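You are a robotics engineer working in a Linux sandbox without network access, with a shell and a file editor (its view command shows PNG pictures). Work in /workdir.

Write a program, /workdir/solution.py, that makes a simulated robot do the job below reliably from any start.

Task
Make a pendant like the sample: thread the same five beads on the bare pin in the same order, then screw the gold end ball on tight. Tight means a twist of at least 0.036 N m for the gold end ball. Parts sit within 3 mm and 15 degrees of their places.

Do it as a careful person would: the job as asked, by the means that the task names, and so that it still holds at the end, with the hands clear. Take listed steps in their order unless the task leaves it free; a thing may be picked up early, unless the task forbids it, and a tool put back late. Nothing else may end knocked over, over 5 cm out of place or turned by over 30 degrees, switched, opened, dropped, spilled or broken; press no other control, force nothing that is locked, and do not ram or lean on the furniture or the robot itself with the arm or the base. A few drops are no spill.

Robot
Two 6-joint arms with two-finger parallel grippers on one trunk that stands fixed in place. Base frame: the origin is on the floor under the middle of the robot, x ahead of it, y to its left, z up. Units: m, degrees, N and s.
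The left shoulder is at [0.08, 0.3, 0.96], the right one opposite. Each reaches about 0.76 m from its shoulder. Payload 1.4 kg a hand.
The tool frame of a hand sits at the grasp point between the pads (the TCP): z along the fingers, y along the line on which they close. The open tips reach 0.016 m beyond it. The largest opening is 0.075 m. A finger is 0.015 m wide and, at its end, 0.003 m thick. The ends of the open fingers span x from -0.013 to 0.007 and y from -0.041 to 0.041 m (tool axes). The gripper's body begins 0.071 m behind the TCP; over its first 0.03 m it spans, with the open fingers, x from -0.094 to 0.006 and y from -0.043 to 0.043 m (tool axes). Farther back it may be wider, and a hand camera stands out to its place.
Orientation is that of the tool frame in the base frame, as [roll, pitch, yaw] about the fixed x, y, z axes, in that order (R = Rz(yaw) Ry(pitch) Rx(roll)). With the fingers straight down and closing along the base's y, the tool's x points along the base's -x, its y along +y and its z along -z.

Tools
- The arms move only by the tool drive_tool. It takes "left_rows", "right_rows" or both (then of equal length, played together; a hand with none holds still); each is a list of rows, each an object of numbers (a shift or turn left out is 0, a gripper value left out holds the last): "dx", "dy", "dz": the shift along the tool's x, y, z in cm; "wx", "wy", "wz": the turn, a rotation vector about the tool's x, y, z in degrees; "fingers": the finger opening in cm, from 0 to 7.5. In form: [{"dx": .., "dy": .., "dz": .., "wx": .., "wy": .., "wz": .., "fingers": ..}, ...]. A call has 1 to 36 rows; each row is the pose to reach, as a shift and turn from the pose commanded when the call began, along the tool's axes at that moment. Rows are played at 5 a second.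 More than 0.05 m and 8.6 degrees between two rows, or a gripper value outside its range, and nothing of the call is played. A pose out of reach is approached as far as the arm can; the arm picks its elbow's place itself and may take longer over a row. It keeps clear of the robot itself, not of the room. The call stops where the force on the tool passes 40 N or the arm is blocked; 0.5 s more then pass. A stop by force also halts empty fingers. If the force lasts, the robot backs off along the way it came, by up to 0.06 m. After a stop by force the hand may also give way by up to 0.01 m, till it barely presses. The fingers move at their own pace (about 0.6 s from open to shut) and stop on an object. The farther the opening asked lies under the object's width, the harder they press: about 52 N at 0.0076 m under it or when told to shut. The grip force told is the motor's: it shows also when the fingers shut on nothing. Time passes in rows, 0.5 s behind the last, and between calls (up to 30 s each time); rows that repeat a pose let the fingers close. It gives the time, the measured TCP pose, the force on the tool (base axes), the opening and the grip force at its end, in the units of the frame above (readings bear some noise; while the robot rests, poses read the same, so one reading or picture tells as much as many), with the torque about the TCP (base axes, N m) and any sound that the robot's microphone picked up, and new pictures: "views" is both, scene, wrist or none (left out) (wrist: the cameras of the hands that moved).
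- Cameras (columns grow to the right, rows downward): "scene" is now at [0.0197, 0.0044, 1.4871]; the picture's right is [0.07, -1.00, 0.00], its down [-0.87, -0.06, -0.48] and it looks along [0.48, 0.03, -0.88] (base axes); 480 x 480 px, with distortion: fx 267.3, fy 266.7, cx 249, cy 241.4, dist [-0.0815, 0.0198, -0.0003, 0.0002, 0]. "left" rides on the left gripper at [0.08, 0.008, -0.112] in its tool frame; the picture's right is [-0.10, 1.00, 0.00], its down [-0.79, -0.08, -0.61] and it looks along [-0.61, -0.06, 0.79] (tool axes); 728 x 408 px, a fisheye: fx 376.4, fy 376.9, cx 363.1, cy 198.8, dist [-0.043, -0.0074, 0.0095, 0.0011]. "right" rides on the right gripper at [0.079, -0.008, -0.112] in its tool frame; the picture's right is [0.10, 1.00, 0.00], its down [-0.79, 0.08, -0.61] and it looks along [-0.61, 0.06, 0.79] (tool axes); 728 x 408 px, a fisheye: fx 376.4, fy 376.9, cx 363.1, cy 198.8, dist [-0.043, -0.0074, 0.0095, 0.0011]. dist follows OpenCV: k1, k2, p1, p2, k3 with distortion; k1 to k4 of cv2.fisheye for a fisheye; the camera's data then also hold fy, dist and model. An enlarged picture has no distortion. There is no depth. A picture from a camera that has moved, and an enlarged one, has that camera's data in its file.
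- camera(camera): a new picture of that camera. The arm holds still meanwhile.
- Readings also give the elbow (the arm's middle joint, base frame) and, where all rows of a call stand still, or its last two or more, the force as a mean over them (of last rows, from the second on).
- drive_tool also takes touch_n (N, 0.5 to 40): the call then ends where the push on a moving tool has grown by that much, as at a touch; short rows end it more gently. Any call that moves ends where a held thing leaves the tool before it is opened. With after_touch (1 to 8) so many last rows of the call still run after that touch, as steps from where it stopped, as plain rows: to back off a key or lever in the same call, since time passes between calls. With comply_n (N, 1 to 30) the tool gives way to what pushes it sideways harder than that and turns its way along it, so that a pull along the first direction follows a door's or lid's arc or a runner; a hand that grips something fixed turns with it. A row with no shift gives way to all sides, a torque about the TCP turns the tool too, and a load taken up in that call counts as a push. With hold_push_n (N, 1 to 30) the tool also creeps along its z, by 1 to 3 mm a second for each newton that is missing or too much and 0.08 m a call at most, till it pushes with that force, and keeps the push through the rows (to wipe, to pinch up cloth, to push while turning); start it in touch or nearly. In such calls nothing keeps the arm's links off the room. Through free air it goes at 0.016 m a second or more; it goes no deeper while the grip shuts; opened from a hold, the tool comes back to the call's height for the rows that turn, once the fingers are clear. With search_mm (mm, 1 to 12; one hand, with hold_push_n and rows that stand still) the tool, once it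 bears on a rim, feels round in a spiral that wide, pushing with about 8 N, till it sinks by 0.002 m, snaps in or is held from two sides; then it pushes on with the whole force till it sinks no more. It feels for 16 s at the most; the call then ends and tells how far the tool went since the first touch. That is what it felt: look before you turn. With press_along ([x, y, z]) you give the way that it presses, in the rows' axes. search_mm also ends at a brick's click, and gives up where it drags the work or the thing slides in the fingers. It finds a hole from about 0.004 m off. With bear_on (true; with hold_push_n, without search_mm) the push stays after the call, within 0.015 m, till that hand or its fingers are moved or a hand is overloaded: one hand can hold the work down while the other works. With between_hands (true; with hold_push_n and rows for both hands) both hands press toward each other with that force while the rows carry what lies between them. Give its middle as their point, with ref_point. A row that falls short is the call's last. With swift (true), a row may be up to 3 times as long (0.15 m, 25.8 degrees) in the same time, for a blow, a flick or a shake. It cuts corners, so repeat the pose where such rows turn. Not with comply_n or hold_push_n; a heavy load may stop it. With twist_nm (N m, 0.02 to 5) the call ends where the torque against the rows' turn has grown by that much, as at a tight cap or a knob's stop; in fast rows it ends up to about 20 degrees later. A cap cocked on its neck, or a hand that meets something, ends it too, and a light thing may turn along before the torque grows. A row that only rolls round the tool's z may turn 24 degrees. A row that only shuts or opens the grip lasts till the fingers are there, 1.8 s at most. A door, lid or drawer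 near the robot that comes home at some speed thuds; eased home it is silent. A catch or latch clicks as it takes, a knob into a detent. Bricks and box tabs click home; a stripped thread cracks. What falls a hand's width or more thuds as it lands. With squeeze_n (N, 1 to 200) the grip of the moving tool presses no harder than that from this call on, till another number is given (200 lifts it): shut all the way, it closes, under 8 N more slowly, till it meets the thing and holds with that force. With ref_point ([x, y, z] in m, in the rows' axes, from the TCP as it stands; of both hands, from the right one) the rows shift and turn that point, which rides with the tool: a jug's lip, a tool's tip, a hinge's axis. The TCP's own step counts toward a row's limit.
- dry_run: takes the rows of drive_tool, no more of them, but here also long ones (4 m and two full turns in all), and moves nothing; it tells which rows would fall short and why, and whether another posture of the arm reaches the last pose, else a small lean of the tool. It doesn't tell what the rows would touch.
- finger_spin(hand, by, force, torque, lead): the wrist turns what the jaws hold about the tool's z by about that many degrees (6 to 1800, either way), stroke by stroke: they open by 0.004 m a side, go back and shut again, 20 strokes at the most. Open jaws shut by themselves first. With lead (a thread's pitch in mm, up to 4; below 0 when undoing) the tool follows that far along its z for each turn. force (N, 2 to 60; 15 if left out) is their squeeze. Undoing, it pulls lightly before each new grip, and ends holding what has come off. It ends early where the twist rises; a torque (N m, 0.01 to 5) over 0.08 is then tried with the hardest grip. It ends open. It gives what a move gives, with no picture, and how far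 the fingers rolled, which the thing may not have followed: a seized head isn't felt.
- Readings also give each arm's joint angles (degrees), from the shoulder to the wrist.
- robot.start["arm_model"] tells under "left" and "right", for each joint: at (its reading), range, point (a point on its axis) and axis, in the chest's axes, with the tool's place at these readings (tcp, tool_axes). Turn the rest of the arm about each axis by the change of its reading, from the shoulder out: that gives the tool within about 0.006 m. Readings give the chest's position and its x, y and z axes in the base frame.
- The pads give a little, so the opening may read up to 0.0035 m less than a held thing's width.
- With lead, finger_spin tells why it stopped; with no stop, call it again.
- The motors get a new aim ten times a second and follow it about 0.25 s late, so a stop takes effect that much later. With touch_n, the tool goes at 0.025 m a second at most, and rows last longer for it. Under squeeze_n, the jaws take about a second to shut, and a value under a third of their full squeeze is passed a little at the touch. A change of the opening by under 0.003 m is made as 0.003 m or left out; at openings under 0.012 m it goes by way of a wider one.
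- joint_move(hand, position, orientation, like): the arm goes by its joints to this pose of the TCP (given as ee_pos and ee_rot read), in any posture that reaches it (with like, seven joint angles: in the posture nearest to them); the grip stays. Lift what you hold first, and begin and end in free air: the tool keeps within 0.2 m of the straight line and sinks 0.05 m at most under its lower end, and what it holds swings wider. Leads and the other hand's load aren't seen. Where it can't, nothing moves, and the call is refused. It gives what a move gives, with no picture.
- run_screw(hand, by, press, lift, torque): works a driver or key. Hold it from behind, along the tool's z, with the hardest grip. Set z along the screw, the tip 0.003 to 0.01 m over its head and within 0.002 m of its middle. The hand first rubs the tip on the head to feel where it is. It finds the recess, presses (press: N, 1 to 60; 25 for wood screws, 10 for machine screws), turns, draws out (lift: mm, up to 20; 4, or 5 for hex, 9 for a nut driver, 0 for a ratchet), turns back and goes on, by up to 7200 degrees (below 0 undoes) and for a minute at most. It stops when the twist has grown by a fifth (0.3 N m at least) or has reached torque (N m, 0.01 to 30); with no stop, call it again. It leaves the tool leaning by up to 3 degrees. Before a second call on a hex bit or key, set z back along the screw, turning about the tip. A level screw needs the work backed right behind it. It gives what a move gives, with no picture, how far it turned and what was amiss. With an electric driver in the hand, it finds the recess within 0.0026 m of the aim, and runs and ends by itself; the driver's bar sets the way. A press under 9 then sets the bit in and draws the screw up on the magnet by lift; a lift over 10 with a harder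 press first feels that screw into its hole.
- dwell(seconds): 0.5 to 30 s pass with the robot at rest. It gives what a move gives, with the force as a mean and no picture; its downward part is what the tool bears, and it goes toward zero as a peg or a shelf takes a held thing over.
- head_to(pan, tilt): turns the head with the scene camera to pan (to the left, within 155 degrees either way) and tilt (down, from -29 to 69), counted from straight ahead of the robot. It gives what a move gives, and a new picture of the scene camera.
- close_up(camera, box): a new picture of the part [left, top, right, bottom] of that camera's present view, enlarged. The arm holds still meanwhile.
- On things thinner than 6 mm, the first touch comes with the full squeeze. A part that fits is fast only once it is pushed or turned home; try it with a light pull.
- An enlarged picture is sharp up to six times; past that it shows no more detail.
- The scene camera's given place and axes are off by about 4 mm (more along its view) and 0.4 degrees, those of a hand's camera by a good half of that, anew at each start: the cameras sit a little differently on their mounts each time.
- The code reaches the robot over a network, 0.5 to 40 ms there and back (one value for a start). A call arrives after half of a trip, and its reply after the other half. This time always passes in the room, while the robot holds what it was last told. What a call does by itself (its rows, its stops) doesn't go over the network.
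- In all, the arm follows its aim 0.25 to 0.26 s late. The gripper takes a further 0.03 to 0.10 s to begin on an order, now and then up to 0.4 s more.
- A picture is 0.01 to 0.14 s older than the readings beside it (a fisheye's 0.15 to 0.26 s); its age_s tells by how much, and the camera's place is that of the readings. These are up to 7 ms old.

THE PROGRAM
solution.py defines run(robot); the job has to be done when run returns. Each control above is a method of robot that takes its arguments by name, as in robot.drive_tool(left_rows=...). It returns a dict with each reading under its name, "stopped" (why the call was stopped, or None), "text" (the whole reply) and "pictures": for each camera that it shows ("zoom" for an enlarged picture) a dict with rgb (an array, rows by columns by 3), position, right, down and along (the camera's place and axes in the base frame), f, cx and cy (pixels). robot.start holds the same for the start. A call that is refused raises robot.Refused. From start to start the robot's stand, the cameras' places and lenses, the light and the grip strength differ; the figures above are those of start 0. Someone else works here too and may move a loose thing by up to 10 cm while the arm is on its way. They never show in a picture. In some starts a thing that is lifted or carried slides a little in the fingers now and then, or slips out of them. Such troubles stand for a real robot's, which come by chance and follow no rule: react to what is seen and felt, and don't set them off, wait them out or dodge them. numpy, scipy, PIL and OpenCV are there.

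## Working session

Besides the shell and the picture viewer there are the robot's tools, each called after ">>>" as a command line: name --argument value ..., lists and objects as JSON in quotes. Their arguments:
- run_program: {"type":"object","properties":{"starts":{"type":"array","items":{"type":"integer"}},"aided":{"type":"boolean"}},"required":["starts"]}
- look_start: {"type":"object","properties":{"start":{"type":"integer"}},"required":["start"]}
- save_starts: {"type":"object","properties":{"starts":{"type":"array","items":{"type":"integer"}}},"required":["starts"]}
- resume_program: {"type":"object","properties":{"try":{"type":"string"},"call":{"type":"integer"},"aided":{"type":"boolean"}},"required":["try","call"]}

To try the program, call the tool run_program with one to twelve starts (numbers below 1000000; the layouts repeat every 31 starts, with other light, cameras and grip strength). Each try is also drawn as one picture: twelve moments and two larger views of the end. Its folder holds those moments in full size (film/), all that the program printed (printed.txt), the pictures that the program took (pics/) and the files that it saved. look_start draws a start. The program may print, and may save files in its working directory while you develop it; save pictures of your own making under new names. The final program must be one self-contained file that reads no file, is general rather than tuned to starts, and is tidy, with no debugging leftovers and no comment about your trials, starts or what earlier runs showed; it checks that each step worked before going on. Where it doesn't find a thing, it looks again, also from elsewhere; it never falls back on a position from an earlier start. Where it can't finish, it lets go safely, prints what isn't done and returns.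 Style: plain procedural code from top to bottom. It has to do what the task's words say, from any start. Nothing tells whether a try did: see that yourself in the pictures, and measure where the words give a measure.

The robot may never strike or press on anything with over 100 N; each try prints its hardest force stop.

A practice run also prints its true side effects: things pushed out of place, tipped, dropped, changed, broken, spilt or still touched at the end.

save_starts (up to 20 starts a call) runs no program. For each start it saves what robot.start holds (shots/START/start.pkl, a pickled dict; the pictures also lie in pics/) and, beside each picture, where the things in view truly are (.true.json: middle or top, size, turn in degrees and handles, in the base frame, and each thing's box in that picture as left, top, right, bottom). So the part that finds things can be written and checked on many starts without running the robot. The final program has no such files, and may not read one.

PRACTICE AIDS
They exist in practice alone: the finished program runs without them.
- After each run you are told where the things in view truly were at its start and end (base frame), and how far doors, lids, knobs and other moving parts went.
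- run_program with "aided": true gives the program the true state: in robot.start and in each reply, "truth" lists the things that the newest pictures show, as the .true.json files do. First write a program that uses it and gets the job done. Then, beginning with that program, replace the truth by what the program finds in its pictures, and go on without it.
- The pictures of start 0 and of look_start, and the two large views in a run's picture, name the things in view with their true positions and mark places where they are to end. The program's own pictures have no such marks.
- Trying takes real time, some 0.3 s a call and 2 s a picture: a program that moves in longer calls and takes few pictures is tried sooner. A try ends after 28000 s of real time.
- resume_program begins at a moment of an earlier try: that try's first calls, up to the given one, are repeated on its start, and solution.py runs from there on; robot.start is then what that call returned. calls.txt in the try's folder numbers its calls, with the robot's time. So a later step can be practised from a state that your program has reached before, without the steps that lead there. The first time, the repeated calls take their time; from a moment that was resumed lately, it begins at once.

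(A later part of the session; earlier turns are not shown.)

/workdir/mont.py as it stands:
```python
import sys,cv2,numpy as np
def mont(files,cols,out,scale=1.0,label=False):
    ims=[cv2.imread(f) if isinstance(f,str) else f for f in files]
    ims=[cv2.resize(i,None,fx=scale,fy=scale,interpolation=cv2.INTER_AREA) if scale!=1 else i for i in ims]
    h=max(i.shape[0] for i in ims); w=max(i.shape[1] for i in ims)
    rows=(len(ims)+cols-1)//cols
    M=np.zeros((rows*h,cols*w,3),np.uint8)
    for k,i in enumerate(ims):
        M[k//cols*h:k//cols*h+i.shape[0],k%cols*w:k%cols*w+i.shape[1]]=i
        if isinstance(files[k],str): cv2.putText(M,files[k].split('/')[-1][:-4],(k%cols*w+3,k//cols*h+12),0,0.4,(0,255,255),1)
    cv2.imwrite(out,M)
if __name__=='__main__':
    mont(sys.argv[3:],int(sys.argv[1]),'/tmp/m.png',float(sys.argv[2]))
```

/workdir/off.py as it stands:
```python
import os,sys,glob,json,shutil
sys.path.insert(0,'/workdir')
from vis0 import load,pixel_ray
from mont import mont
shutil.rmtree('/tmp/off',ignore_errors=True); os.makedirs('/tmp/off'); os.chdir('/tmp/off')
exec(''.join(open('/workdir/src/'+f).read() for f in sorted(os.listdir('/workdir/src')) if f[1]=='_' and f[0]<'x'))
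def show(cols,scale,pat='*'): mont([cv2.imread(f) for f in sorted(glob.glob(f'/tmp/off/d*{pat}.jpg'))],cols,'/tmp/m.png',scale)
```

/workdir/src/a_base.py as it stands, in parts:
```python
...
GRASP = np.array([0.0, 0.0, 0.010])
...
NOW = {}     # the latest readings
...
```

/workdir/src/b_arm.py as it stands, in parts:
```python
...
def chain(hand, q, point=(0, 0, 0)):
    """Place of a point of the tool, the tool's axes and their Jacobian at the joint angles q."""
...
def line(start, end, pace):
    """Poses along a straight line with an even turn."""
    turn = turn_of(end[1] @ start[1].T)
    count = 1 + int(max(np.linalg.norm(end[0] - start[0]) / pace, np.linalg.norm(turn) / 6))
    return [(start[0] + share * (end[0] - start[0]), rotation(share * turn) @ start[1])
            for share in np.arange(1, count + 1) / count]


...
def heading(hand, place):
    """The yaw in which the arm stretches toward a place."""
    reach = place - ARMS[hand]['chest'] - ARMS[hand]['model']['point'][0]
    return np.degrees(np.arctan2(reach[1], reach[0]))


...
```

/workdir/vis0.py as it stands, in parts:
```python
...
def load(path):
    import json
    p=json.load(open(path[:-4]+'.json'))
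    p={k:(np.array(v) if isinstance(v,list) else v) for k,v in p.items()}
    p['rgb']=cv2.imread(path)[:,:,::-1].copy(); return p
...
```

>>> run_program --starts '[5]' --aided true

```text
start 5: the program ran to its end; ended at 140 s after 265 calls; force stops 0; side effects: none; picture: runs/026_start5/film.png
truly, at the start (base frame, m): green glass bead middle [0.455, 0.06, 0.824], turned -90.0 degrees; fluted silver bead middle [0.375, -0.16, 0.823], turned -90.0 degrees; white pearl bead middle [0.38, 0.105, 0.825], turned -90.0 degrees; pink glass bead middle [0.455, 0.105, 0.824], turned -90.0 degrees; black glass bead middle [0.38, 0.015, 0.823], turned -90.0 degrees; gold end ball middle [0.375, -0.205, 0.826], turned -90.0 degrees; sample pendant middle [0.475, -0.185, 0.861], turned -90.0 degrees; red glass bead middle [0.375, -0.115, 0.823], turned -90.0 degrees; terminal enter key middle [0.601, -0.224, 0.827], slid to -0.0 (shut 0.0, open 0.002); terminal zero key middle [0.601, -0.2, 0.827], slid to -0.0 (shut 0.0, open 0.002); packing drawer middle [0.503, 0.2, 0.699], slid to 0.0 (shut 0.0, open 0.28); terminal nine key middle [0.622, -0.224, 0.827], slid to -0.0 (shut 0.0, open 0.002); terminal clear key middle [0.601, -0.176, 0.827], slid to -0.0 (shut 0.0, open 0.002); blue glass bead middle [0.38, 0.06, 0.824], turned -90.0 degrees; terminal eight key middle [0.622, -0.2, 0.827], slid to -0.0 (shut 0.0, open 0.002); bare pendant pin middle [0.425, -0.05, 0.857], turned -90.0 degrees
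truly, at the end (base frame, m): green glass bead middle [0.455, 0.06, 0.824], turned -90.0 degrees; fluted silver bead middle [0.375, -0.16, 0.823], turned -90.0 degrees; white pearl bead middle [0.38, 0.105, 0.825], turned -90.0 degrees; pink glass bead middle [0.455, 0.105, 0.824], turned -90.0 degrees; black glass bead middle [0.38, 0.015, 0.823], turned -90.0 degrees; gold end ball middle [0.375, -0.205, 0.826], turned -90.0 degrees; bare pendant pin middle [0.425, -0.05, 0.857], turned -90.0 degrees; bead board middle [0.425, -0.05, 0.816], turned -90.0 degrees; red glass bead middle [0.375, -0.115, 0.823], turned -90.0 degrees; blue glass bead middle [0.38, 0.06, 0.824], turned -90.0 degrees; sample pendant middle [0.475, -0.185, 0.861], turned -90.0 degrees; terminal clear key middle [0.601, -0.176, 0.827], slid to -0.0 (shut 0.0, open 0.002); pink gift card middle [0.63, -0.085, 0.8], turned -2.0 degrees; terminal zero key middle [0.601, -0.2, 0.827], slid to -0.0 (shut 0.0, open 0.002); terminal seven key middle [0.622, -0.176, 0.827], slid to -0.0 (shut 0.0, open 0.002); guarantee card middle [0.65, -0.002, 0.8], turned -90.0 degrees
truly, parts that move: terminal enter key slides from 0 (shut) to 2 (open) mm: -0 at the start, -0 to -0 on the way, -0 at the end; terminal zero key slides from 0 (shut) to 2 (open) mm: -0 at the start, -0 to -0 on the way, -0 at the end; packing drawer slides from 0 (shut) to 280 (open) mm: 0 at the start, 0 to 0 on the way, 0 at the end; terminal nine key slides from 0 (shut) to 2 (open) mm: -0 at the start, -0 to -0 on the way, -0 at the end; terminal clear key slides from 0 (shut) to 2 (open) mm: -0 at the start, -0 to -0 on the way, -0 at the end; terminal eight key slides from 0 (shut) to 2 (open) mm: -0 at the start, -0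 to -0 on the way, -0 at the end; terminal seven key slides from 0 (shut) to 2 (open) mm: -0 at the start, -0 to -0 on the way, -0 at the end
```

```bash
cd /workdir/runs/026_start5; python3 - <<'E'
import pickle,numpy as np
np.set_printoptions(linewidth=200, suppress=True, precision=2)
rec,ARMS,PL,tip=pickle.load(open('rec.pkl','rb'))
print(rec[0][7][:3]*1000)
q0=rec[0][3]
last=None
for j,s,aim,q,d,p,sc,J in rec:
    if j!=last: print('--- joint',j); last=j
    f=lambda v,n=2:' '.join(f'{x:5.{n}f}' for x in v)
    print('+' if s>0 else '-','lag',f(aim-q),'| q',f(q-q0),'| drift',f(d[:2]*1000,1))
E
```

```text
[[-6.01 -0.27 -2.33 -2.16  1.95 -0.17]
 [-6.39  0.39  3.34  3.09  1.74  0.75]
 [-0.   -8.24 -5.37 -0.97  1.78 -0.  ]]
--- joint 4
+ lag -0.12  0.65 -0.47  0.32 -0.33 -0.31 | q  0.00  0.00  0.00  0.00  0.00  0.00 | drift   0.0   0.0
+ lag -0.08  0.57 -0.38  0.22 -0.22 -0.31 | q -0.04  0.08 -0.09  0.10  0.03 -0.00 | drift   0.2   0.1
+ lag -0.04  0.56 -0.41  0.21 -0.08 -0.20 | q -0.08  0.09 -0.07  0.10  0.05 -0.11 | drift   0.2   0.1
+ lag -0.05  0.54 -0.35  0.18  0.06 -0.21 | q -0.07  0.11 -0.12  0.14  0.05 -0.11 | drift   0.1  -0.0
+ lag -0.00  0.55 -0.28  0.11  0.22 -0.16 | q -0.12  0.10 -0.19  0.20  0.05 -0.16 | drift   0.3   0.1
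+ lag -0.06  0.53 -0.19  0.03  0.36 -0.22 | q -0.06  0.12 -0.28  0.29  0.05 -0.10 | drift   0.1  -0.0
- lag -0.05  0.52 -0.19  0.04  0.21 -0.20 | q -0.07  0.14 -0.28  0.27  0.05 -0.11 | drift   0.1   0.0
- lag -0.06  0.51 -0.18  0.03  0.06 -0.22 | q -0.06  0.15 -0.30  0.28  0.06 -0.09 | drift   0.0  -0.1
- lag -0.06  0.51 -0.18  0.03 -0.09 -0.22 | q -0.06  0.15 -0.30  0.28  0.06 -0.09 | drift  -0.2  -0.3
- lag -0.05  0.39  0.12 -0.34 -0.21 -0.19 | q -0.07  0.27 -0.59  0.66  0.03 -0.12 | drift   0.2   0.0
- lag -0.19  0.41  0.10 -0.36 -0.37 -0.23 | q  0.07  0.24 -0.57  0.68  0.03 -0.08 | drift  -0.9  -0.5
- lag -0.08  0.44 -0.03 -0.11 -0.34 -0.17 | q -0.04  0.21 -0.45  0.42 -0.14 -0.15 | drift  -0.3  -0.1
- lag -0.08  0.44 -0.03 -0.11 -0.49 -0.17 | q -0.04  0.21 -0.45  0.42 -0.14 -0.15 | drift  -0.2  -0.2
- lag -0.09  0.42 -0.01 -0.10 -0.64 -0.17 | q -0.03  0.24 -0.46  0.42 -0.14 -0.14 | drift  -0.2  -0.1
- lag -0.01  0.36  0.10 -0.29 -0.19 -0.16 | q -0.11  0.30 -0.58  0.61 -0.74 -0.16 | drift  -0.4  -0.3
- lag -0.02  0.33  0.12 -0.29 -0.34 -0.16 | q -0.10  0.32 -0.59  0.61 -0.74 -0.15 | drift  -0.2  -0.1
+ lag -0.02  0.33  0.12 -0.29 -0.19 -0.16 | q -0.10  0.32 -0.59  0.61 -0.74 -0.15 | drift  -0.2  -0.1
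+ lag -0.02  0.33  0.12 -0.29 -0.04 -0.16 | q -0.10  0.32 -0.59  0.61 -0.74 -0.15 | drift  -0.2  -0.1
+ lag -0.04  0.43 -0.18  0.40  0.09 -0.18 | q -0.08  0.22 -0.29 -0.09 -0.73 -0.13 | drift   0.1   0.2
+ lag -0.04  0.40 -0.22  0.37  0.20 -0.22 | q -0.08  0.25 -0.26 -0.06 -0.68 -0.09 | drift   0.2   0.3
+ lag -0.03  0.42 -0.27  0.41  0.35 -0.21 | q -0.09  0.23 -0.20 -0.09 -0.69 -0.10 | drift   0.2  -0.0
+ lag -0.03  0.42 -0.27  0.41  0.50 -0.21 | q -0.09  0.23 -0.20 -0.09 -0.69 -0.10 | drift   0.2  -0.0
+ lag  0.01  0.27  0.03 -0.04  0.20 -0.19 | q -0.13  0.38 -0.50  0.36 -0.23 -0.12 | drift   0.0   0.6
+ lag -0.03  0.36 -0.16  0.09  0.36 -0.13 | q -0.09  0.30 -0.31  0.23 -0.24 -0.18 | drift  -0.1  -0.0
--- joint 3
+ lag -0.00  0.39 -0.22  0.32  0.36 -0.10 | q -0.11  0.26 -0.26  0.20 -0.24 -0.21 | drift  -0.0   0.1
+ lag -0.03  0.42 -0.26  0.53  0.36 -0.13 | q -0.09  0.24 -0.21  0.19 -0.24 -0.19 | drift  -0.2   0.1
+ lag -0.05  0.43 -0.24  0.23  0.27 -0.14 | q -0.07  0.22 -0.23  0.69 -0.15 -0.17 | drift  -0.1  -0.5
+ lag -0.11  0.38 -0.16  0.37  0.26 -0.21 | q -0.01  0.27 -0.31  0.74 -0.14 -0.11 | drift  -0.5  -0.9
+ lag -0.09  0.40 -0.18  0.02  0.25 -0.11 | q -0.03  0.25 -0.29  1.29 -0.13 -0.20 | drift  -0.5  -0.4
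+ lag -0.16  0.49 -0.30  0.33  0.28 -0.15 | q  0.04  0.17 -0.17  1.19 -0.16 -0.17 | drift  -0.6  -0.7
- lag -0.00  0.40 -0.25  0.08  0.24 -0.12 | q -0.12  0.25 -0.22  1.23 -0.13 -0.19 | drift   0.4   0.2
- lag -0.02  0.36 -0.22 -0.11  0.24 -0.14 | q -0.10  0.30 -0.26  1.22 -0.12 -0.18 | drift   0.3  -0.1
- lag -0.05  0.37 -0.21  0.05  0.30 -0.12 | q -0.07  0.28 -0.27  0.86 -0.18 -0.20 | drift  -0.1  -0.1
- lag -0.05  0.35 -0.17 -0.16  0.30 -0.12 | q -0.07  0.31 -0.30  0.88 -0.18 -0.19 | drift  -0.1  -0.2
- lag -0.12  0.39 -0.15 -0.05  0.34 -0.14 | q  0.00  0.27 -0.32  0.56 -0.23 -0.17 | drift  -0.6  -0.9
- lag -0.07  0.31 -0.07 -0.33  0.31 -0.12 | q -0.05  0.34 -0.40  0.65 -0.19 -0.20 | drift  -0.3  -0.5
- lag -0.06  0.24  0.01 -0.28  0.31 -0.20 | q -0.06  0.41 -0.48  0.40 -0.19 -0.11 | drift  -0.4  -0.6
- lag -0.07  0.22  0.07 -0.52  0.31 -0.21 | q -0.05  0.43 -0.54  0.44 -0.19 -0.11 | drift  -0.5  -0.7
- lag -0.09  0.34 -0.00 -0.44  0.34 -0.10 | q -0.03  0.32 -0.47  0.15 -0.22 -0.21 | drift  -0.5  -0.7
- lag -0.08  0.34 -0.03 -0.50  0.27 -0.14 | q -0.04  0.31 -0.44  0.02 -0.16 -0.17 | drift  -0.3  -0.5
+ lag -0.08  0.34 -0.03 -0.30  0.27 -0.14 | q -0.04  0.31 -0.44  0.02 -0.16 -0.17 | drift  -0.3  -0.5
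+ lag  0.02  0.38 -0.07 -0.21  0.34 -0.09 | q -0.14  0.28 -0.41  0.12 -0.22 -0.22 | drift  -0.9   1.0
+ lag  0.01  0.37 -0.03 -0.04  0.34 -0.11 | q -0.13  0.28 -0.44  0.16 -0.22 -0.20 | drift  -0.3  -0.3
+ lag  0.03  0.36 -0.02  0.17  0.34 -0.08 | q -0.15  0.29 -0.45  0.15 -0.23 -0.23 | drift  -0.2  -0.2
+ lag  0.05  0.36 -0.32  0.48  0.26 -0.14 | q -0.17  0.29 -0.15  0.03 -0.15 -0.18 | drift   0.3   0.2
+ lag -0.03  0.32 -0.30  0.56  0.32 -0.17 | q -0.09  0.34 -0.18  0.15 -0.20 -0.14 | drift  -0.4  -0.3
+ lag -0.08  0.33 -0.38  0.30  0.20 -0.14 | q -0.04  0.33 -0.09  0.61 -0.08 -0.18 | drift  -0.8  -0.1
+ lag -0.08  0.33 -0.36  0.48  0.20 -0.14 | q -0.04  0.32 -0.11  0.63 -0.08 -0.18 | drift  -0.4  -0.5
--- joint 0
+ lag  0.03  0.29 -0.25  0.37  0.29 -0.14 | q -0.05  0.37 -0.22  0.74 -0.18 -0.17 | drift  -0.6  -0.6
+ lag  0.02  0.34 -0.37  0.43  0.29 -0.15 | q  0.06  0.31 -0.11  0.69 -0.17 -0.16 | drift  -1.1  -1.0
+ lag  0.20  0.28 -0.32  0.28  0.22 -0.14 | q -0.02  0.38 -0.16  0.84 -0.10 -0.17 | drift  -0.8  -0.5
+ lag  0.19  0.26 -0.25  0.22  0.22 -0.15 | q  0.09  0.39 -0.22  0.89 -0.10 -0.17 | drift  -1.2  -1.1
+ lag  0.25  0.34 -0.33  0.29  0.24  0.02 | q  0.13  0.32 -0.14  0.82 -0.13 -0.34 | drift  -1.5  -1.4
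+ lag  0.35  0.34 -0.35  0.31  0.24  0.02 | q  0.13  0.32 -0.12  0.80 -0.13 -0.34 | drift  -1.4  -1.4
+ lag  0.16  0.22 -0.17  0.12  0.19 -0.11 | q  0.42  0.44 -0.30  1.00 -0.07 -0.20 | drift  -1.9  -2.2
- lag  0.20  0.26 -0.17  0.09  0.20 -0.07 | q  0.28  0.40 -0.30  1.02 -0.08 -0.24 | drift  -0.8  -0.6
- lag  0.22  0.26 -0.25  0.17  0.30  0.04 | q  0.16  0.39 -0.22  0.95 -0.19 -0.35 | drift  -0.2  -0.2
- lag  0.04  0.27 -0.26  0.19  0.20 -0.03 | q  0.24  0.38 -0.21  0.93 -0.08 -0.28 | drift  -0.3  -0.4
- lag  0.02  0.23 -0.22  0.11  0.17  0.02 | q  0.16  0.42 -0.26  1.00 -0.05 -0.33 | drift   0.4   0.2
- lag -0.07  0.34 -0.38  0.27  0.22  0.07 | q  0.15  0.32 -0.10  0.85 -0.10 -0.38 | drift   0.4   0.3
- lag -0.07  0.16 -0.09 -0.03  0.24  0.08 | q  0.05  0.50 -0.38  1.15 -0.12 -0.40 | drift  -0.3   1.1
- lag -0.11  0.24 -0.16  0.03  0.27  0.08 | q -0.01  0.42 -0.32  1.08 -0.16 -0.39 | drift   0.3   0.5
- lag -0.20  0.24 -0.19  0.07  0.28  0.10 | q -0.02  0.41 -0.28  1.05 -0.16 -0.41 | drift   0.4   0.5
- lag -0.06  0.20 -0.09 -0.01  0.27  0.03 | q -0.26  0.46 -0.38  1.12 -0.15 -0.35 | drift   0.4   0.2
- lag -0.03  0.22 -0.13  0.02  0.27  0.06 | q -0.39  0.43 -0.34  1.10 -0.15 -0.37 | drift   0.4   0.4
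- lag -0.03  0.29 -0.36  0.22  0.18  0.07 | q -0.49  0.36 -0.11  0.89 -0.06 -0.39 | drift   0.5   0.4
- lag  0.00  0.24 -0.30  0.22  0.18  0.11 | q -0.62  0.42 -0.18  0.89 -0.07 -0.42 | drift   1.4   1.1
+ lag  0.03  0.27 -0.40  0.30  0.19  0.13 | q -0.55  0.38 -0.07  0.81 -0.07 -0.45 | drift   0.3  -0.1
+ lag  0.13  0.25 -0.32  0.20  0.28  0.12 | q -0.55  0.41 -0.16  0.92 -0.16 -0.43 | drift  -0.1  -0.0
+ lag  0.15  0.26 -0.34  0.21  0.28  0.14 | q -0.47  0.39 -0.13  0.90 -0.16 -0.46 | drift  -0.6  -0.5
+ lag  0.15  0.23 -0.31  0.18  0.27  0.03 | q -0.37  0.42 -0.16  0.94 -0.15 -0.35 | drift  -1.1  -1.4
+ lag  0.21  0.28 -0.39  0.24  0.17  0.01 | q -0.33  0.37 -0.08  0.88 -0.05 -0.32 | drift  -1.2  -1.4
+ lag  0.31  0.22 -0.26  0.13  0.26 -0.00 | q -0.33  0.44 -0.21  0.99 -0.14 -0.31 | drift  -1.3  -1.6
+ lag  0.15  0.32 -0.72  0.63  0.22  0.09 | q -0.07  0.33  0.24  0.48 -0.10 -0.41 | drift  -2.0  -2.2
+ lag  0.19  0.29 -0.64  0.60  0.22  0.13 | q -0.01  0.36  0.17  0.51 -0.11 -0.44 | drift  -1.4  -1.5
--- joint 1
+ lag  0.17  0.58 -0.63  0.35  0.22  0.20 | q  0.01  0.38  0.16  0.77 -0.10 -0.51 | drift  -1.2  -1.7
+ lag  0.11  0.89 -0.61  0.38  0.25  0.17 | q  0.07  0.36  0.14  0.73 -0.13 -0.48 | drift  -1.1  -1.5
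+ lag  0.33  0.93 -0.68  0.42  0.23  0.17 | q -0.15  0.62  0.20  0.70 -0.11 -0.49 | drift  -0.8   1.3
+ lag  0.11  0.77 -0.48  0.07  0.19  0.12 | q  0.07  1.08  0.00  1.04 -0.07 -0.44 | drift  -0.7  -1.0
+ lag  0.11  0.77 -0.52  0.22  0.21  0.15 | q  0.07  1.38  0.05  0.90 -0.09 -0.46 | drift  -1.1  -1.5
+ lag  0.07  0.88 -0.50  0.17  0.23  0.12 | q  0.11  1.57  0.03  0.95 -0.11 -0.44 | drift  -1.2  -1.7
+ lag  0.14  0.80 -0.46 -0.01  0.22  0.09 | q  0.04  1.95 -0.02  1.12 -0.10 -0.41 | drift  -1.6   0.2
- lag  0.13  0.52 -0.42  0.07  0.17  0.13 | q  0.05  1.93 -0.05  1.04 -0.05 -0.44 | drift  -1.1  -1.6
- lag  0.12  0.31 -0.45  0.06  0.18  0.23 | q  0.06  1.85 -0.02  1.06 -0.06 -0.55 | drift  -1.2  -1.6
- lag  0.08  0.09 -0.59  0.59  0.18  0.18 | q  0.10  1.76  0.11  0.52 -0.06 -0.50 | drift  -1.1  -1.4
- lag  0.11 -0.34 -0.28 -0.01  0.21  0.15 | q  0.07  1.89 -0.19  1.13 -0.09 -0.46 | drift  -1.0  -1.6
- lag  0.12 -0.57 -0.05 -0.01  0.23  0.18 | q  0.06  1.83 -0.42  1.12 -0.11 -0.49 | drift  -0.9  -1.2
- lag  0.16 -0.57 -0.08 -0.01  0.24  0.12 | q  0.02  1.52 -0.40  1.13 -0.13 -0.44 | drift  -0.9  -1.2
- lag  0.15 -0.93  0.15 -0.35  0.17  0.15 | q  0.03  1.58 -0.63  1.46 -0.06 -0.46 | drift  -0.6  -1.2
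- lag  0.02 -1.08  0.24 -0.18  0.13  0.08 | q  0.16  1.44 -0.71  1.29 -0.01 -0.39 | drift  -0.7  -2.3
- lag  0.12 -1.17  0.18 -0.09  0.12  0.16 | q  0.06  1.23 -0.65  1.21 -0.00 -0.47 | drift  -0.7  -1.3
- lag  0.13 -0.76 -0.23  0.26  0.19  0.13 | q  0.05  0.51 -0.25  0.86 -0.07 -0.45 | drift  -1.5  -0.5
- lag  0.01 -1.02 -0.22  0.11  0.14  0.08 | q  0.17  0.47 -0.25  1.01 -0.03 -0.40 | drift  -1.1  -1.4
- lag  0.03 -1.13 -0.23 -0.05  0.15  0.11 | q  0.15  0.29 -0.24  1.17 -0.03 -0.42 | drift  -1.0  -1.3
+ lag  0.02 -0.84 -0.22 -0.07  0.14  0.09 | q  0.16  0.30 -0.25  1.18 -0.03 -0.40 | drift  -1.0  -1.4
+ lag  0.02 -0.48 -0.25  0.05  0.10  0.14 | q  0.16  0.24 -0.22  1.06  0.02 -0.46 | drift  -1.1  -0.7
+ lag  0.06 -0.27 -0.34  0.30  0.13  0.12 | q  0.12  0.32 -0.13  0.82 -0.01 -0.43 | drift  -0.7  -1.0
+ lag  0.15 -0.00 -0.26  0.04  0.15  0.12 | q  0.03  0.35 -0.21  1.07 -0.03 -0.43 | drift  -0.5  -0.4
+ lag  0.03  0.29 -0.31  0.20  0.08  0.04 | q  0.16  0.37 -0.17  0.92  0.04 -0.36 | drift  -1.0  -1.1
+ lag  0.03  0.62 -0.37  0.26  0.10  0.15 | q  0.15  0.33 -0.10  0.85  0.02 -0.46 | drift  -1.1  -1.1
+ lag  0.03  0.91 -0.37  0.34  0.12  0.08 | q  0.15  0.35 -0.11  0.78 -0.01 -0.40 | drift  -1.1  -1.2
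+ lag  0.02  0.53  0.15 -0.11  0.08  0.03 | q  0.16  1.02 -0.62  1.23  0.03 -0.35 | drift  -0.7  -1.5
--- joint 2
+ lag  0.01  0.54  0.20 -0.07  0.15  0.08 | q  0.17  1.01 -0.48  1.19 -0.03 -0.40 | drift  -0.8  -1.0
+ lag -0.06  0.51 -0.34  0.11  0.11  0.08 | q  0.24  1.05  0.26  1.01  0.01 -0.39 | drift  -1.8  -1.1
+ lag -0.01  0.59 -0.26  0.37  0.10  0.11 | q  0.19  0.96  0.38  0.75  0.02 -0.42 | drift  -0.9  -1.2
+ lag  0.02  0.26  0.29 -0.18  0.09  0.05 | q  0.16  1.29  0.04  1.29  0.03 -0.36 | drift  -0.1  -2.1
+ lag  0.06  0.32 -0.09  0.26  0.05  0.05 | q  0.12  1.23  0.61  0.86  0.07 -0.37 | drift  -0.6  -0.1
+ lag -0.05  0.34  0.08  0.27  0.05  0.04 | q  0.23  1.21  0.64  0.85  0.07 -0.36 | drift  -1.0  -1.3
- lag -0.05  0.26  0.01  0.02  0.07  0.06 | q  0.23  1.29  0.52  1.10  0.05 -0.38 | drift  -1.0  -1.3
- lag  0.14  0.20  0.30 -0.22  0.15  0.12 | q  0.04  1.35  0.03  1.34 -0.03 -0.44 | drift   0.0  -0.7
- lag  0.04  0.12  0.35 -0.39  0.05  0.03 | q  0.14  1.43 -0.23  1.50  0.07 -0.34 | drift  -0.7  -1.1
- lag  0.06  0.20  0.09 -0.30  0.09  0.08 | q  0.12  1.36 -0.17  1.41  0.03 -0.40 | drift  -0.7  -0.8
- lag  0.09  0.12  0.16 -0.27  0.08  0.10 | q  0.09  1.44 -0.44  1.39  0.04 -0.41 | drift   0.4  -1.7
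- lag  0.06  0.06  0.17 -0.38  0.10 -0.00 | q  0.12  1.49 -0.65  1.50  0.02 -0.31 | drift  -0.4  -0.7
- lag  0.14  0.13  0.17 -0.32  0.13  0.09 | q  0.04  1.42 -0.84  1.43 -0.01 -0.41 | drift  -0.3  -0.9
- lag  0.10  0.09  0.02 -0.34  0.12  0.05 | q  0.08  1.46 -0.89  1.46 -0.01 -0.36 | drift  -0.5  -0.8
- lag  0.11  0.13 -0.12 -0.14  0.15  0.08 | q  0.07  1.42 -0.95  1.26 -0.03 -0.39 | drift  -0.3  -0.4
- lag  0.07  0.06 -0.15 -0.26  0.14  0.04 | q  0.11  1.50 -1.12  1.37 -0.02 -0.35 | drift  -0.5  -0.7
+ lag  0.06  0.07  0.17 -0.19  0.12  0.01 | q  0.12  1.49 -1.24  1.30  0.00 -0.32 | drift  -0.4  -1.0
+ lag -0.01  0.01  0.25 -0.00  0.12  0.04 | q  0.19  1.54 -1.13  1.12 -0.00 -0.36 | drift  -0.9  -1.2
+ lag  0.02  0.19 -0.05  0.23  0.08  0.03 | q  0.16  1.36 -0.62  0.88  0.03 -0.35 | drift  -1.1  -0.7
+ lag  0.05  0.21 -0.42  0.50  0.07  0.05 | q  0.13  1.34 -0.05  0.62  0.05 -0.37 | drift  -1.1  -0.7
+ lag -0.02  0.10 -0.13  0.23  0.05  0.06 | q  0.20  1.45 -0.15  0.89  0.07 -0.38 | drift  -0.7  -1.1
+ lag -0.01  0.11  0.04  0.32  0.08  0.00 | q  0.20  1.45 -0.11  0.80  0.04 -0.32 | drift  -0.7  -1.0
+ lag -0.07  0.15  0.16  0.37  0.09  0.05 | q  0.25  1.40 -0.03  0.75  0.03 -0.36 | drift  -1.0  -1.3
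+ lag -0.04  0.14 -0.00  0.26  0.09  0.08 | q  0.22  1.42  0.33  0.86  0.03 -0.40 | drift  -1.2  -1.3
```

```bash
cd /workdir/runs/026_start5; cat > /workdir/an26.py <<'E'
import pickle,numpy as np
rec,A,PL,tip=pickle.load(open('/workdir/runs/026_start5/rec.pkl','rb'))
exec(open('/workdir/off.py').read())
ARMS.update(A); NOW['chest axes']=np.eye(3)
a=np.radians(heading('left',tip)); Rr=np.array([[np.cos(a),np.sin(a),0],[-np.sin(a),np.cos(a),0],[0,0,1]])
print(Rr@rec[0][7][:3]*1000)
W,H=1400,900
im=np.full((H,W,3),255,np.uint8)
cmd=np.array([Rr@(chain('left',r[2]+A['left']['zero'],GRASP)[0]-tip) for r in rec])*1000
rd=np.array([Rr@r[5] for r in rec])*1000
tr=np.array([Rr@(r[5]-r[4]) for r in rec])*1000
sc=np.array([r[6] for r in rec])
for ax in range(3):
    y0=150+300*ax; s=(18,18,10)[ax]
    cv2.line(im,(0,y0),(W,y0),(200,200,200))
    for k in range(-6,7):cv2.line(im,(0,y0+int(k*s)),(10,y0+int(k*s)),(0,0,0))
    for v,c in ((cmd,(0,0,255)),(rd,(0,160,0)),(tr,(255,0,0))):
        pts=np.c_[20+np.arange(len(v))*10.5,y0-(v[:,ax]-rd[0,ax])*s].astype(np.int32)
        cv2.polylines(im,[pts],False,c,1,cv2.LINE_AA)
for k in np.where(sc<0.5)[0]: cv2.circle(im,(int(20+k*10.5),10),3,(0,0,0),-1)
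for k in range(1,len(rec)):
    if rec[k][0]!=rec[k-1][0]: cv2.line(im,(int(15+k*10.5),0),(int(15+k*10.5),H),(200,200,200))
cv2.imwrite('/tmp/m.png',im); print(np.round(sc,2))
E
python3 /workdir/an26.py
```

```text
[[ 0.06 -0.46 -3.99 -3.7   0.21 -0.64]
 [-8.77  0.09  0.81  0.75  2.6   0.43]
 [ 0.   -8.24 -5.37 -0.97  1.78 -0.  ]]
[0.45 0.47 0.46 0.45 0.47 0.45 0.45 0.45 0.46 0.49 0.47 0.45 0.45 0.43 0.46 0.47 0.46 0.49 0.47 0.49 0.48 0.49 0.47 0.47 0.46 0.46 0.46 0.46 0.47 0.44 0.44 0.45 0.44 0.45 0.47 0.46 0.48 0.48 0.46
 0.48 0.47 0.47 0.48 0.49 0.47 0.47 0.45 0.46 0.46 0.45 0.46 0.46 0.44 0.47 0.47 0.48 0.48 0.49 0.49 0.51 0.47 0.47 0.44 0.45 0.45 0.44 0.46 0.45 0.43 0.46 0.45 0.44 0.44 0.46 0.45 0.46 0.47 0.46
 0.44 0.47 0.5  0.48 0.5  0.5  0.48 0.52 0.49 0.5  0.52 0.5  0.5  0.48 0.47 0.46 0.47 0.48 0.45 0.49 0.47 0.45 0.43 0.5  0.5  0.47 0.48 0.49 0.47 0.5  0.51 0.51 0.49 0.49 0.51 0.5  0.49 0.48 0.5
 0.48 0.5  0.5  0.5  0.49 0.49 0.49 0.5  0.47]
```

View /tmp/m.png

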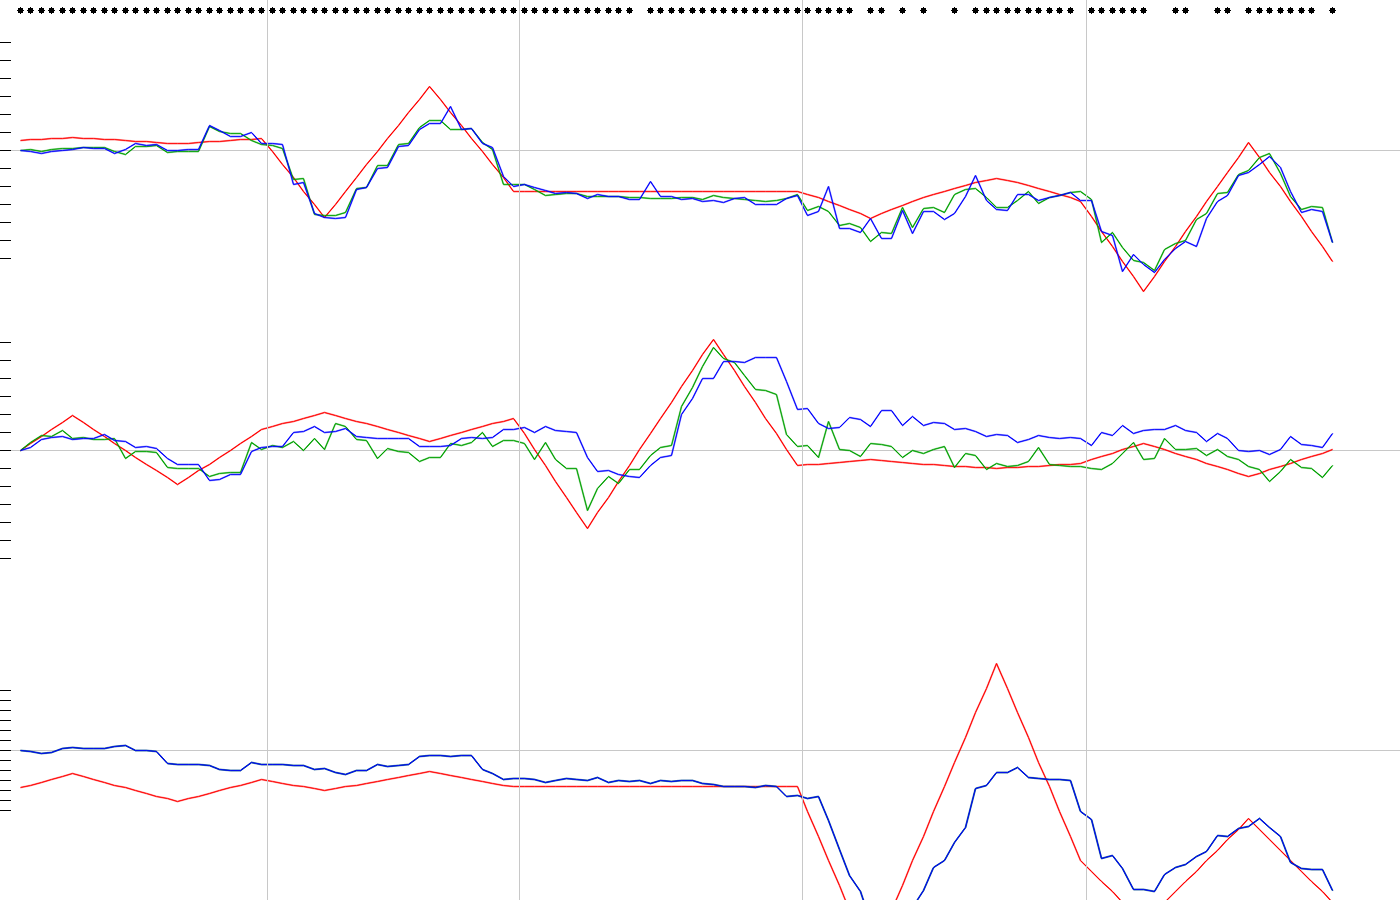

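```bash
cd /workdir/runs/026_start5; python3 - <<'E'
import glob,cv2,sys,numpy as np
sys.path.insert(0,'/workdir')
from mont import mont
t=sorted(glob.glob('d*_tip.jpg'))[3:]
z=sorted(glob.glob('pics/*_zoom.png'))[-126:]
print(len(t),len(z))
a=cv2.imread(z[59]); 
b=cv2.imread('../025_start5/pics/060_zoom.png')
small=[cv2.resize(cv2.imread(t[i]),(182,182)) for i in (59,60,77,91)]
M=np.hstack([a,b]); M=np.vstack([M,np.hstack(small+[np.zeros((182,728,3),np.uint8)])])
cv2.imwrite('/tmp/m.png',M)
E
```

```text
126 126
```

View /tmp/m.png

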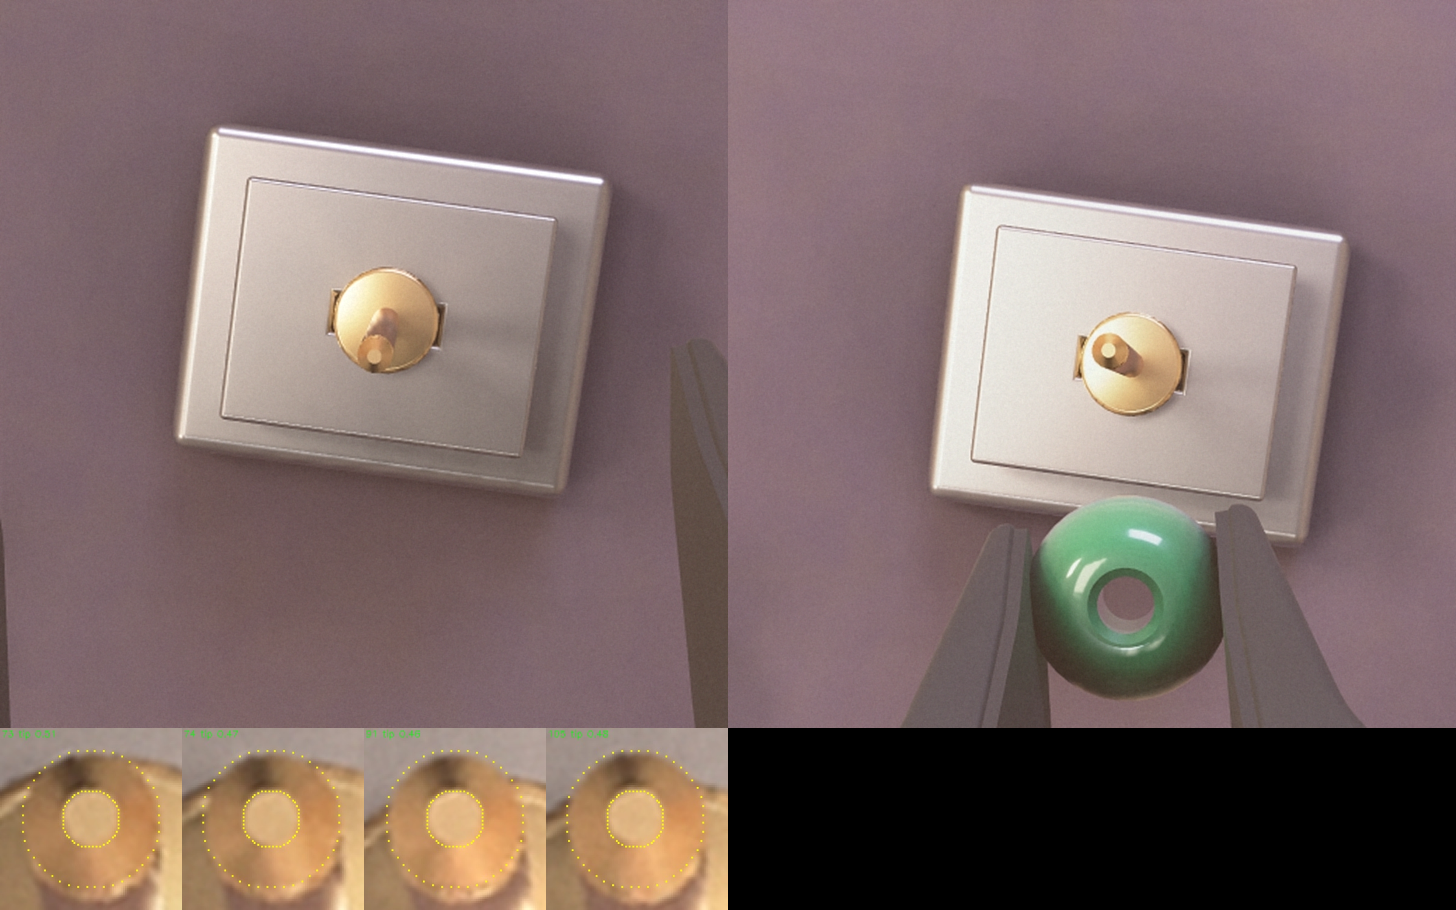

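```bash
cd /workdir; cat d6.py; cat vis0.py | head -40; ls runs/010_start7 runs/010_start7/pics | head -60; python3 -c "
import json
for t in json.load(open('shots/7/pics/000_scene.true.json')) if True else []: print(t)
" 2>&1 | cut -c1-260 | head -30
```

```text
import pickle,cv2
def get(s):
    d=pickle.load(open(f'/workdir/runs/010_start{s}/d6.pkl','rb'))
    for k,v in d.items():
        if k!='pin': v[0]['rgb']=cv2.imdecode(v[0]['rgb'],1)
    return d
STARTS=(2,3,6,7,9,13)
OFF={'black':(-45,65,823.5),'blue':(-45,110,824.5),'silver':(-50,-110,823.5),'gold':(-50,-155,826),'green':(30,110,824.5),'pink':(30,155,824.5),'red':(-50,-65,823.5),'white':(-45,155,825.5)}
import numpy as np, cv2
UP=np.array([0.,0,1])
def unit(v):
    return np.asarray(v,float)/np.linalg.norm(v)
def project(pic,points):
    d=np.asarray(points,float)-pic['position']
    z=np.maximum(d@pic['along'],1e-6)
    a,b=d@pic['right']/z,d@pic['down']/z
    r2=a*a+b*b; s=1
    if pic.get('model')=='radial':
        k=pic['dist']; s=1+k[0]*r2+k[1]*r2**2
    if pic.get('model')=='fisheye':
        k=pic['dist']; r=np.sqrt(r2)+1e-9; t=np.arctan(r)
        s=t*(1+k[0]*t**2+k[1]*t**4+k[2]*t**6+k[3]*t**8)/r
    return np.stack([pic['cx']+pic['f']*a*s,pic['cy']+pic.get('fy',pic['f'])*b*s],-1)
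def facing(pic,point,half,step,up=UP):
    ray=unit(point-pic['position']); ex=unit(np.cross(ray,up)); ey=np.cross(ray,ex)
    n=int(round(half/step)); g=np.arange(-n,n+1)*step
    uv=project(pic,point+g[None,:,None]*ex+g[:,None,None]*ey).astype(np.float32)
    rgb=pic['rgb'].astype(np.float32)
    shrink=step*pic['f']/np.linalg.norm(point-pic['position'])
    if shrink>1.3: rgb=cv2.GaussianBlur(rgb,(0,0),0.4*shrink)
    img=cv2.remap(rgb,uv[...,0],uv[...,1],cv2.INTER_CUBIC,borderMode=cv2.BORDER_REPLICATE)
    return img,ex,ey,n
def edge_field(img,sigma,soft):
    g=cv2.GaussianBlur(np.log(np.maximum(img,0)+20),(0,0),sigma)
    grey=g.mean(2,keepdims=True); g=np.concatenate([grey,2.0*(g-grey)],2)
    gx=cv2.Sobel(g,cv2.CV_32F,1,0)/8; gy=cv2.Sobel(g,cv2.CV_32F,0,1)/8
    xx,yy,xy=(gx*gx).sum(2),(gy*gy).sum(2),(gx*gy).sum(2)
    norm=xx+yy+soft**2
    return (xx-yy)/norm,2*xy/norm,(xx,yy,xy)
def outline(shape,slope,count=72):
    a,c,top=shape
    t=np.linspace(-1,1,41)*np.arcsin(min(1,top/c)); r,z=a*np.cos(t),c*np.sin(t)
    ang=(np.arange(count)+0.5)*2*np.pi/count; nx,ny=np.cos(ang),np.sin(ang)
    s,k=slope,np.sqrt(1-slope**2)
    flat=np.sqrt(nx**2+(ny*s)**2)
    i=np.argmax(flat[:,None]*r+(ny*k)[:,None]*z,1)
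    return np.c_[r[i]*nx/flat,r[i]*ny*s*s/flat+z[i]*k],np.c_[nx,ny]
def load(path):
runs/010_start7:
calls.txt
d6.pkl
film
film.png
pics
printed.txt
solution.py

runs/010_start7/pics:
000_left.json
000_left.png
000_right.json
000_right.png
000_scene.json
000_scene.png
006_scene.json
006_scene.png
007_zoom.json
007_zoom.png
008_zoom.json
008_zoom.png
009_zoom.json
009_zoom.png
011_left.json
011_left.png
012_zoom.json
012_zoom.png
015_left.json
015_left.png
016_zoom.json
016_zoom.png
018_zoom.json
018_zoom.png
021_right.json
021_right.png
022_zoom.json
022_zoom.png
023_zoom.json
023_zoom.png
025_right.json
025_right.png
026_zoom.json
026_zoom.png
time_s
things
```

```bash
cd /workdir; python3 -c "
import json
for t in json.load(open('shots/7/pics/000_scene.true.json'))['things']:
    if any(k in t['name'] for k in ('bead','ball','pin','pendant')): print({k:v for k,v in t.items() if k not in('box',)})
" | cut -c1-230; python3 mont.py 3 0.62 runs/010_start7/pics/007_zoom.png runs/010_start7/pics/008_zoom.png runs/010_start7/pics/009_zoom.png runs/010_start7/pics/016_zoom.png runs/010_start7/pics/023_zoom.png runs/010_start7/pics/026_zoom.png
```

```text
{'name': 'green glass bead', 'centre': [0.555, 0.11, 0.824], 'size': [0.016, 0.015, 0.011], 'yaw': -90.0, 'tilt': 0, 'foot_top_z': [0.819, 0.83]}
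{'name': 'fluted silver bead', 'centre': [0.475, -0.11, 0.823], 'size': [0.015, 0.014, 0.009], 'yaw': -90.0, 'tilt': 0, 'foot_top_z': [0.819, 0.828]}
{'name': 'white pearl bead', 'centre': [0.48, 0.155, 0.825], 'size': [0.017, 0.016, 0.013], 'yaw': -90.0, 'tilt': 0, 'foot_top_z': [0.819, 0.832]}
{'name': 'pink glass bead', 'centre': [0.555, 0.155, 0.824], 'size': [0.016, 0.015, 0.011], 'yaw': -90.0, 'tilt': 0, 'foot_top_z': [0.819, 0.83]}
{'name': 'black glass bead', 'centre': [0.48, 0.065, 0.823], 'size': [0.014, 0.013, 0.009], 'yaw': -90.0, 'tilt': 0, 'foot_top_z': [0.819, 0.828]}
{'name': 'gold end ball', 'centre': [0.475, -0.155, 0.826], 'size': [0.014, 0.014, 0.014], 'yaw': -90.0, 'tilt': 0, 'foot_top_z': [0.819, 0.832]}
{'name': 'blue glass bead', 'centre': [0.48, 0.11, 0.824], 'size': [0.016, 0.015, 0.011], 'yaw': -90.0, 'tilt': 0, 'foot_top_z': [0.819, 0.83]}
{'name': 'sample pendant', 'centre': [0.575, -0.135, 0.861], 'size': [0.017, 0.016, 0.084], 'yaw': -90.0, 'tilt': 0, 'foot_top_z': [0.819, 0.903]}
{'name': 'red glass bead', 'centre': [0.475, -0.065, 0.823], 'size': [0.014, 0.013, 0.009], 'yaw': -90.0, 'tilt': 0, 'foot_top_z': [0.819, 0.828]}
{'name': 'bare pendant pin', 'centre': [0.525, 0.0, 0.857], 'size': [0.012, 0.012, 0.077], 'yaw': -90.0, 'tilt': 0, 'foot_top_z': [0.819, 0.896]}
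{'name': 'bead board', 'centre': [0.525, 0.0, 0.816], 'size': [0.38, 0.19, 0.033], 'yaw': -90.0, 'tilt': 0, 'foot_top_z': [0.8, 0.833]}
```

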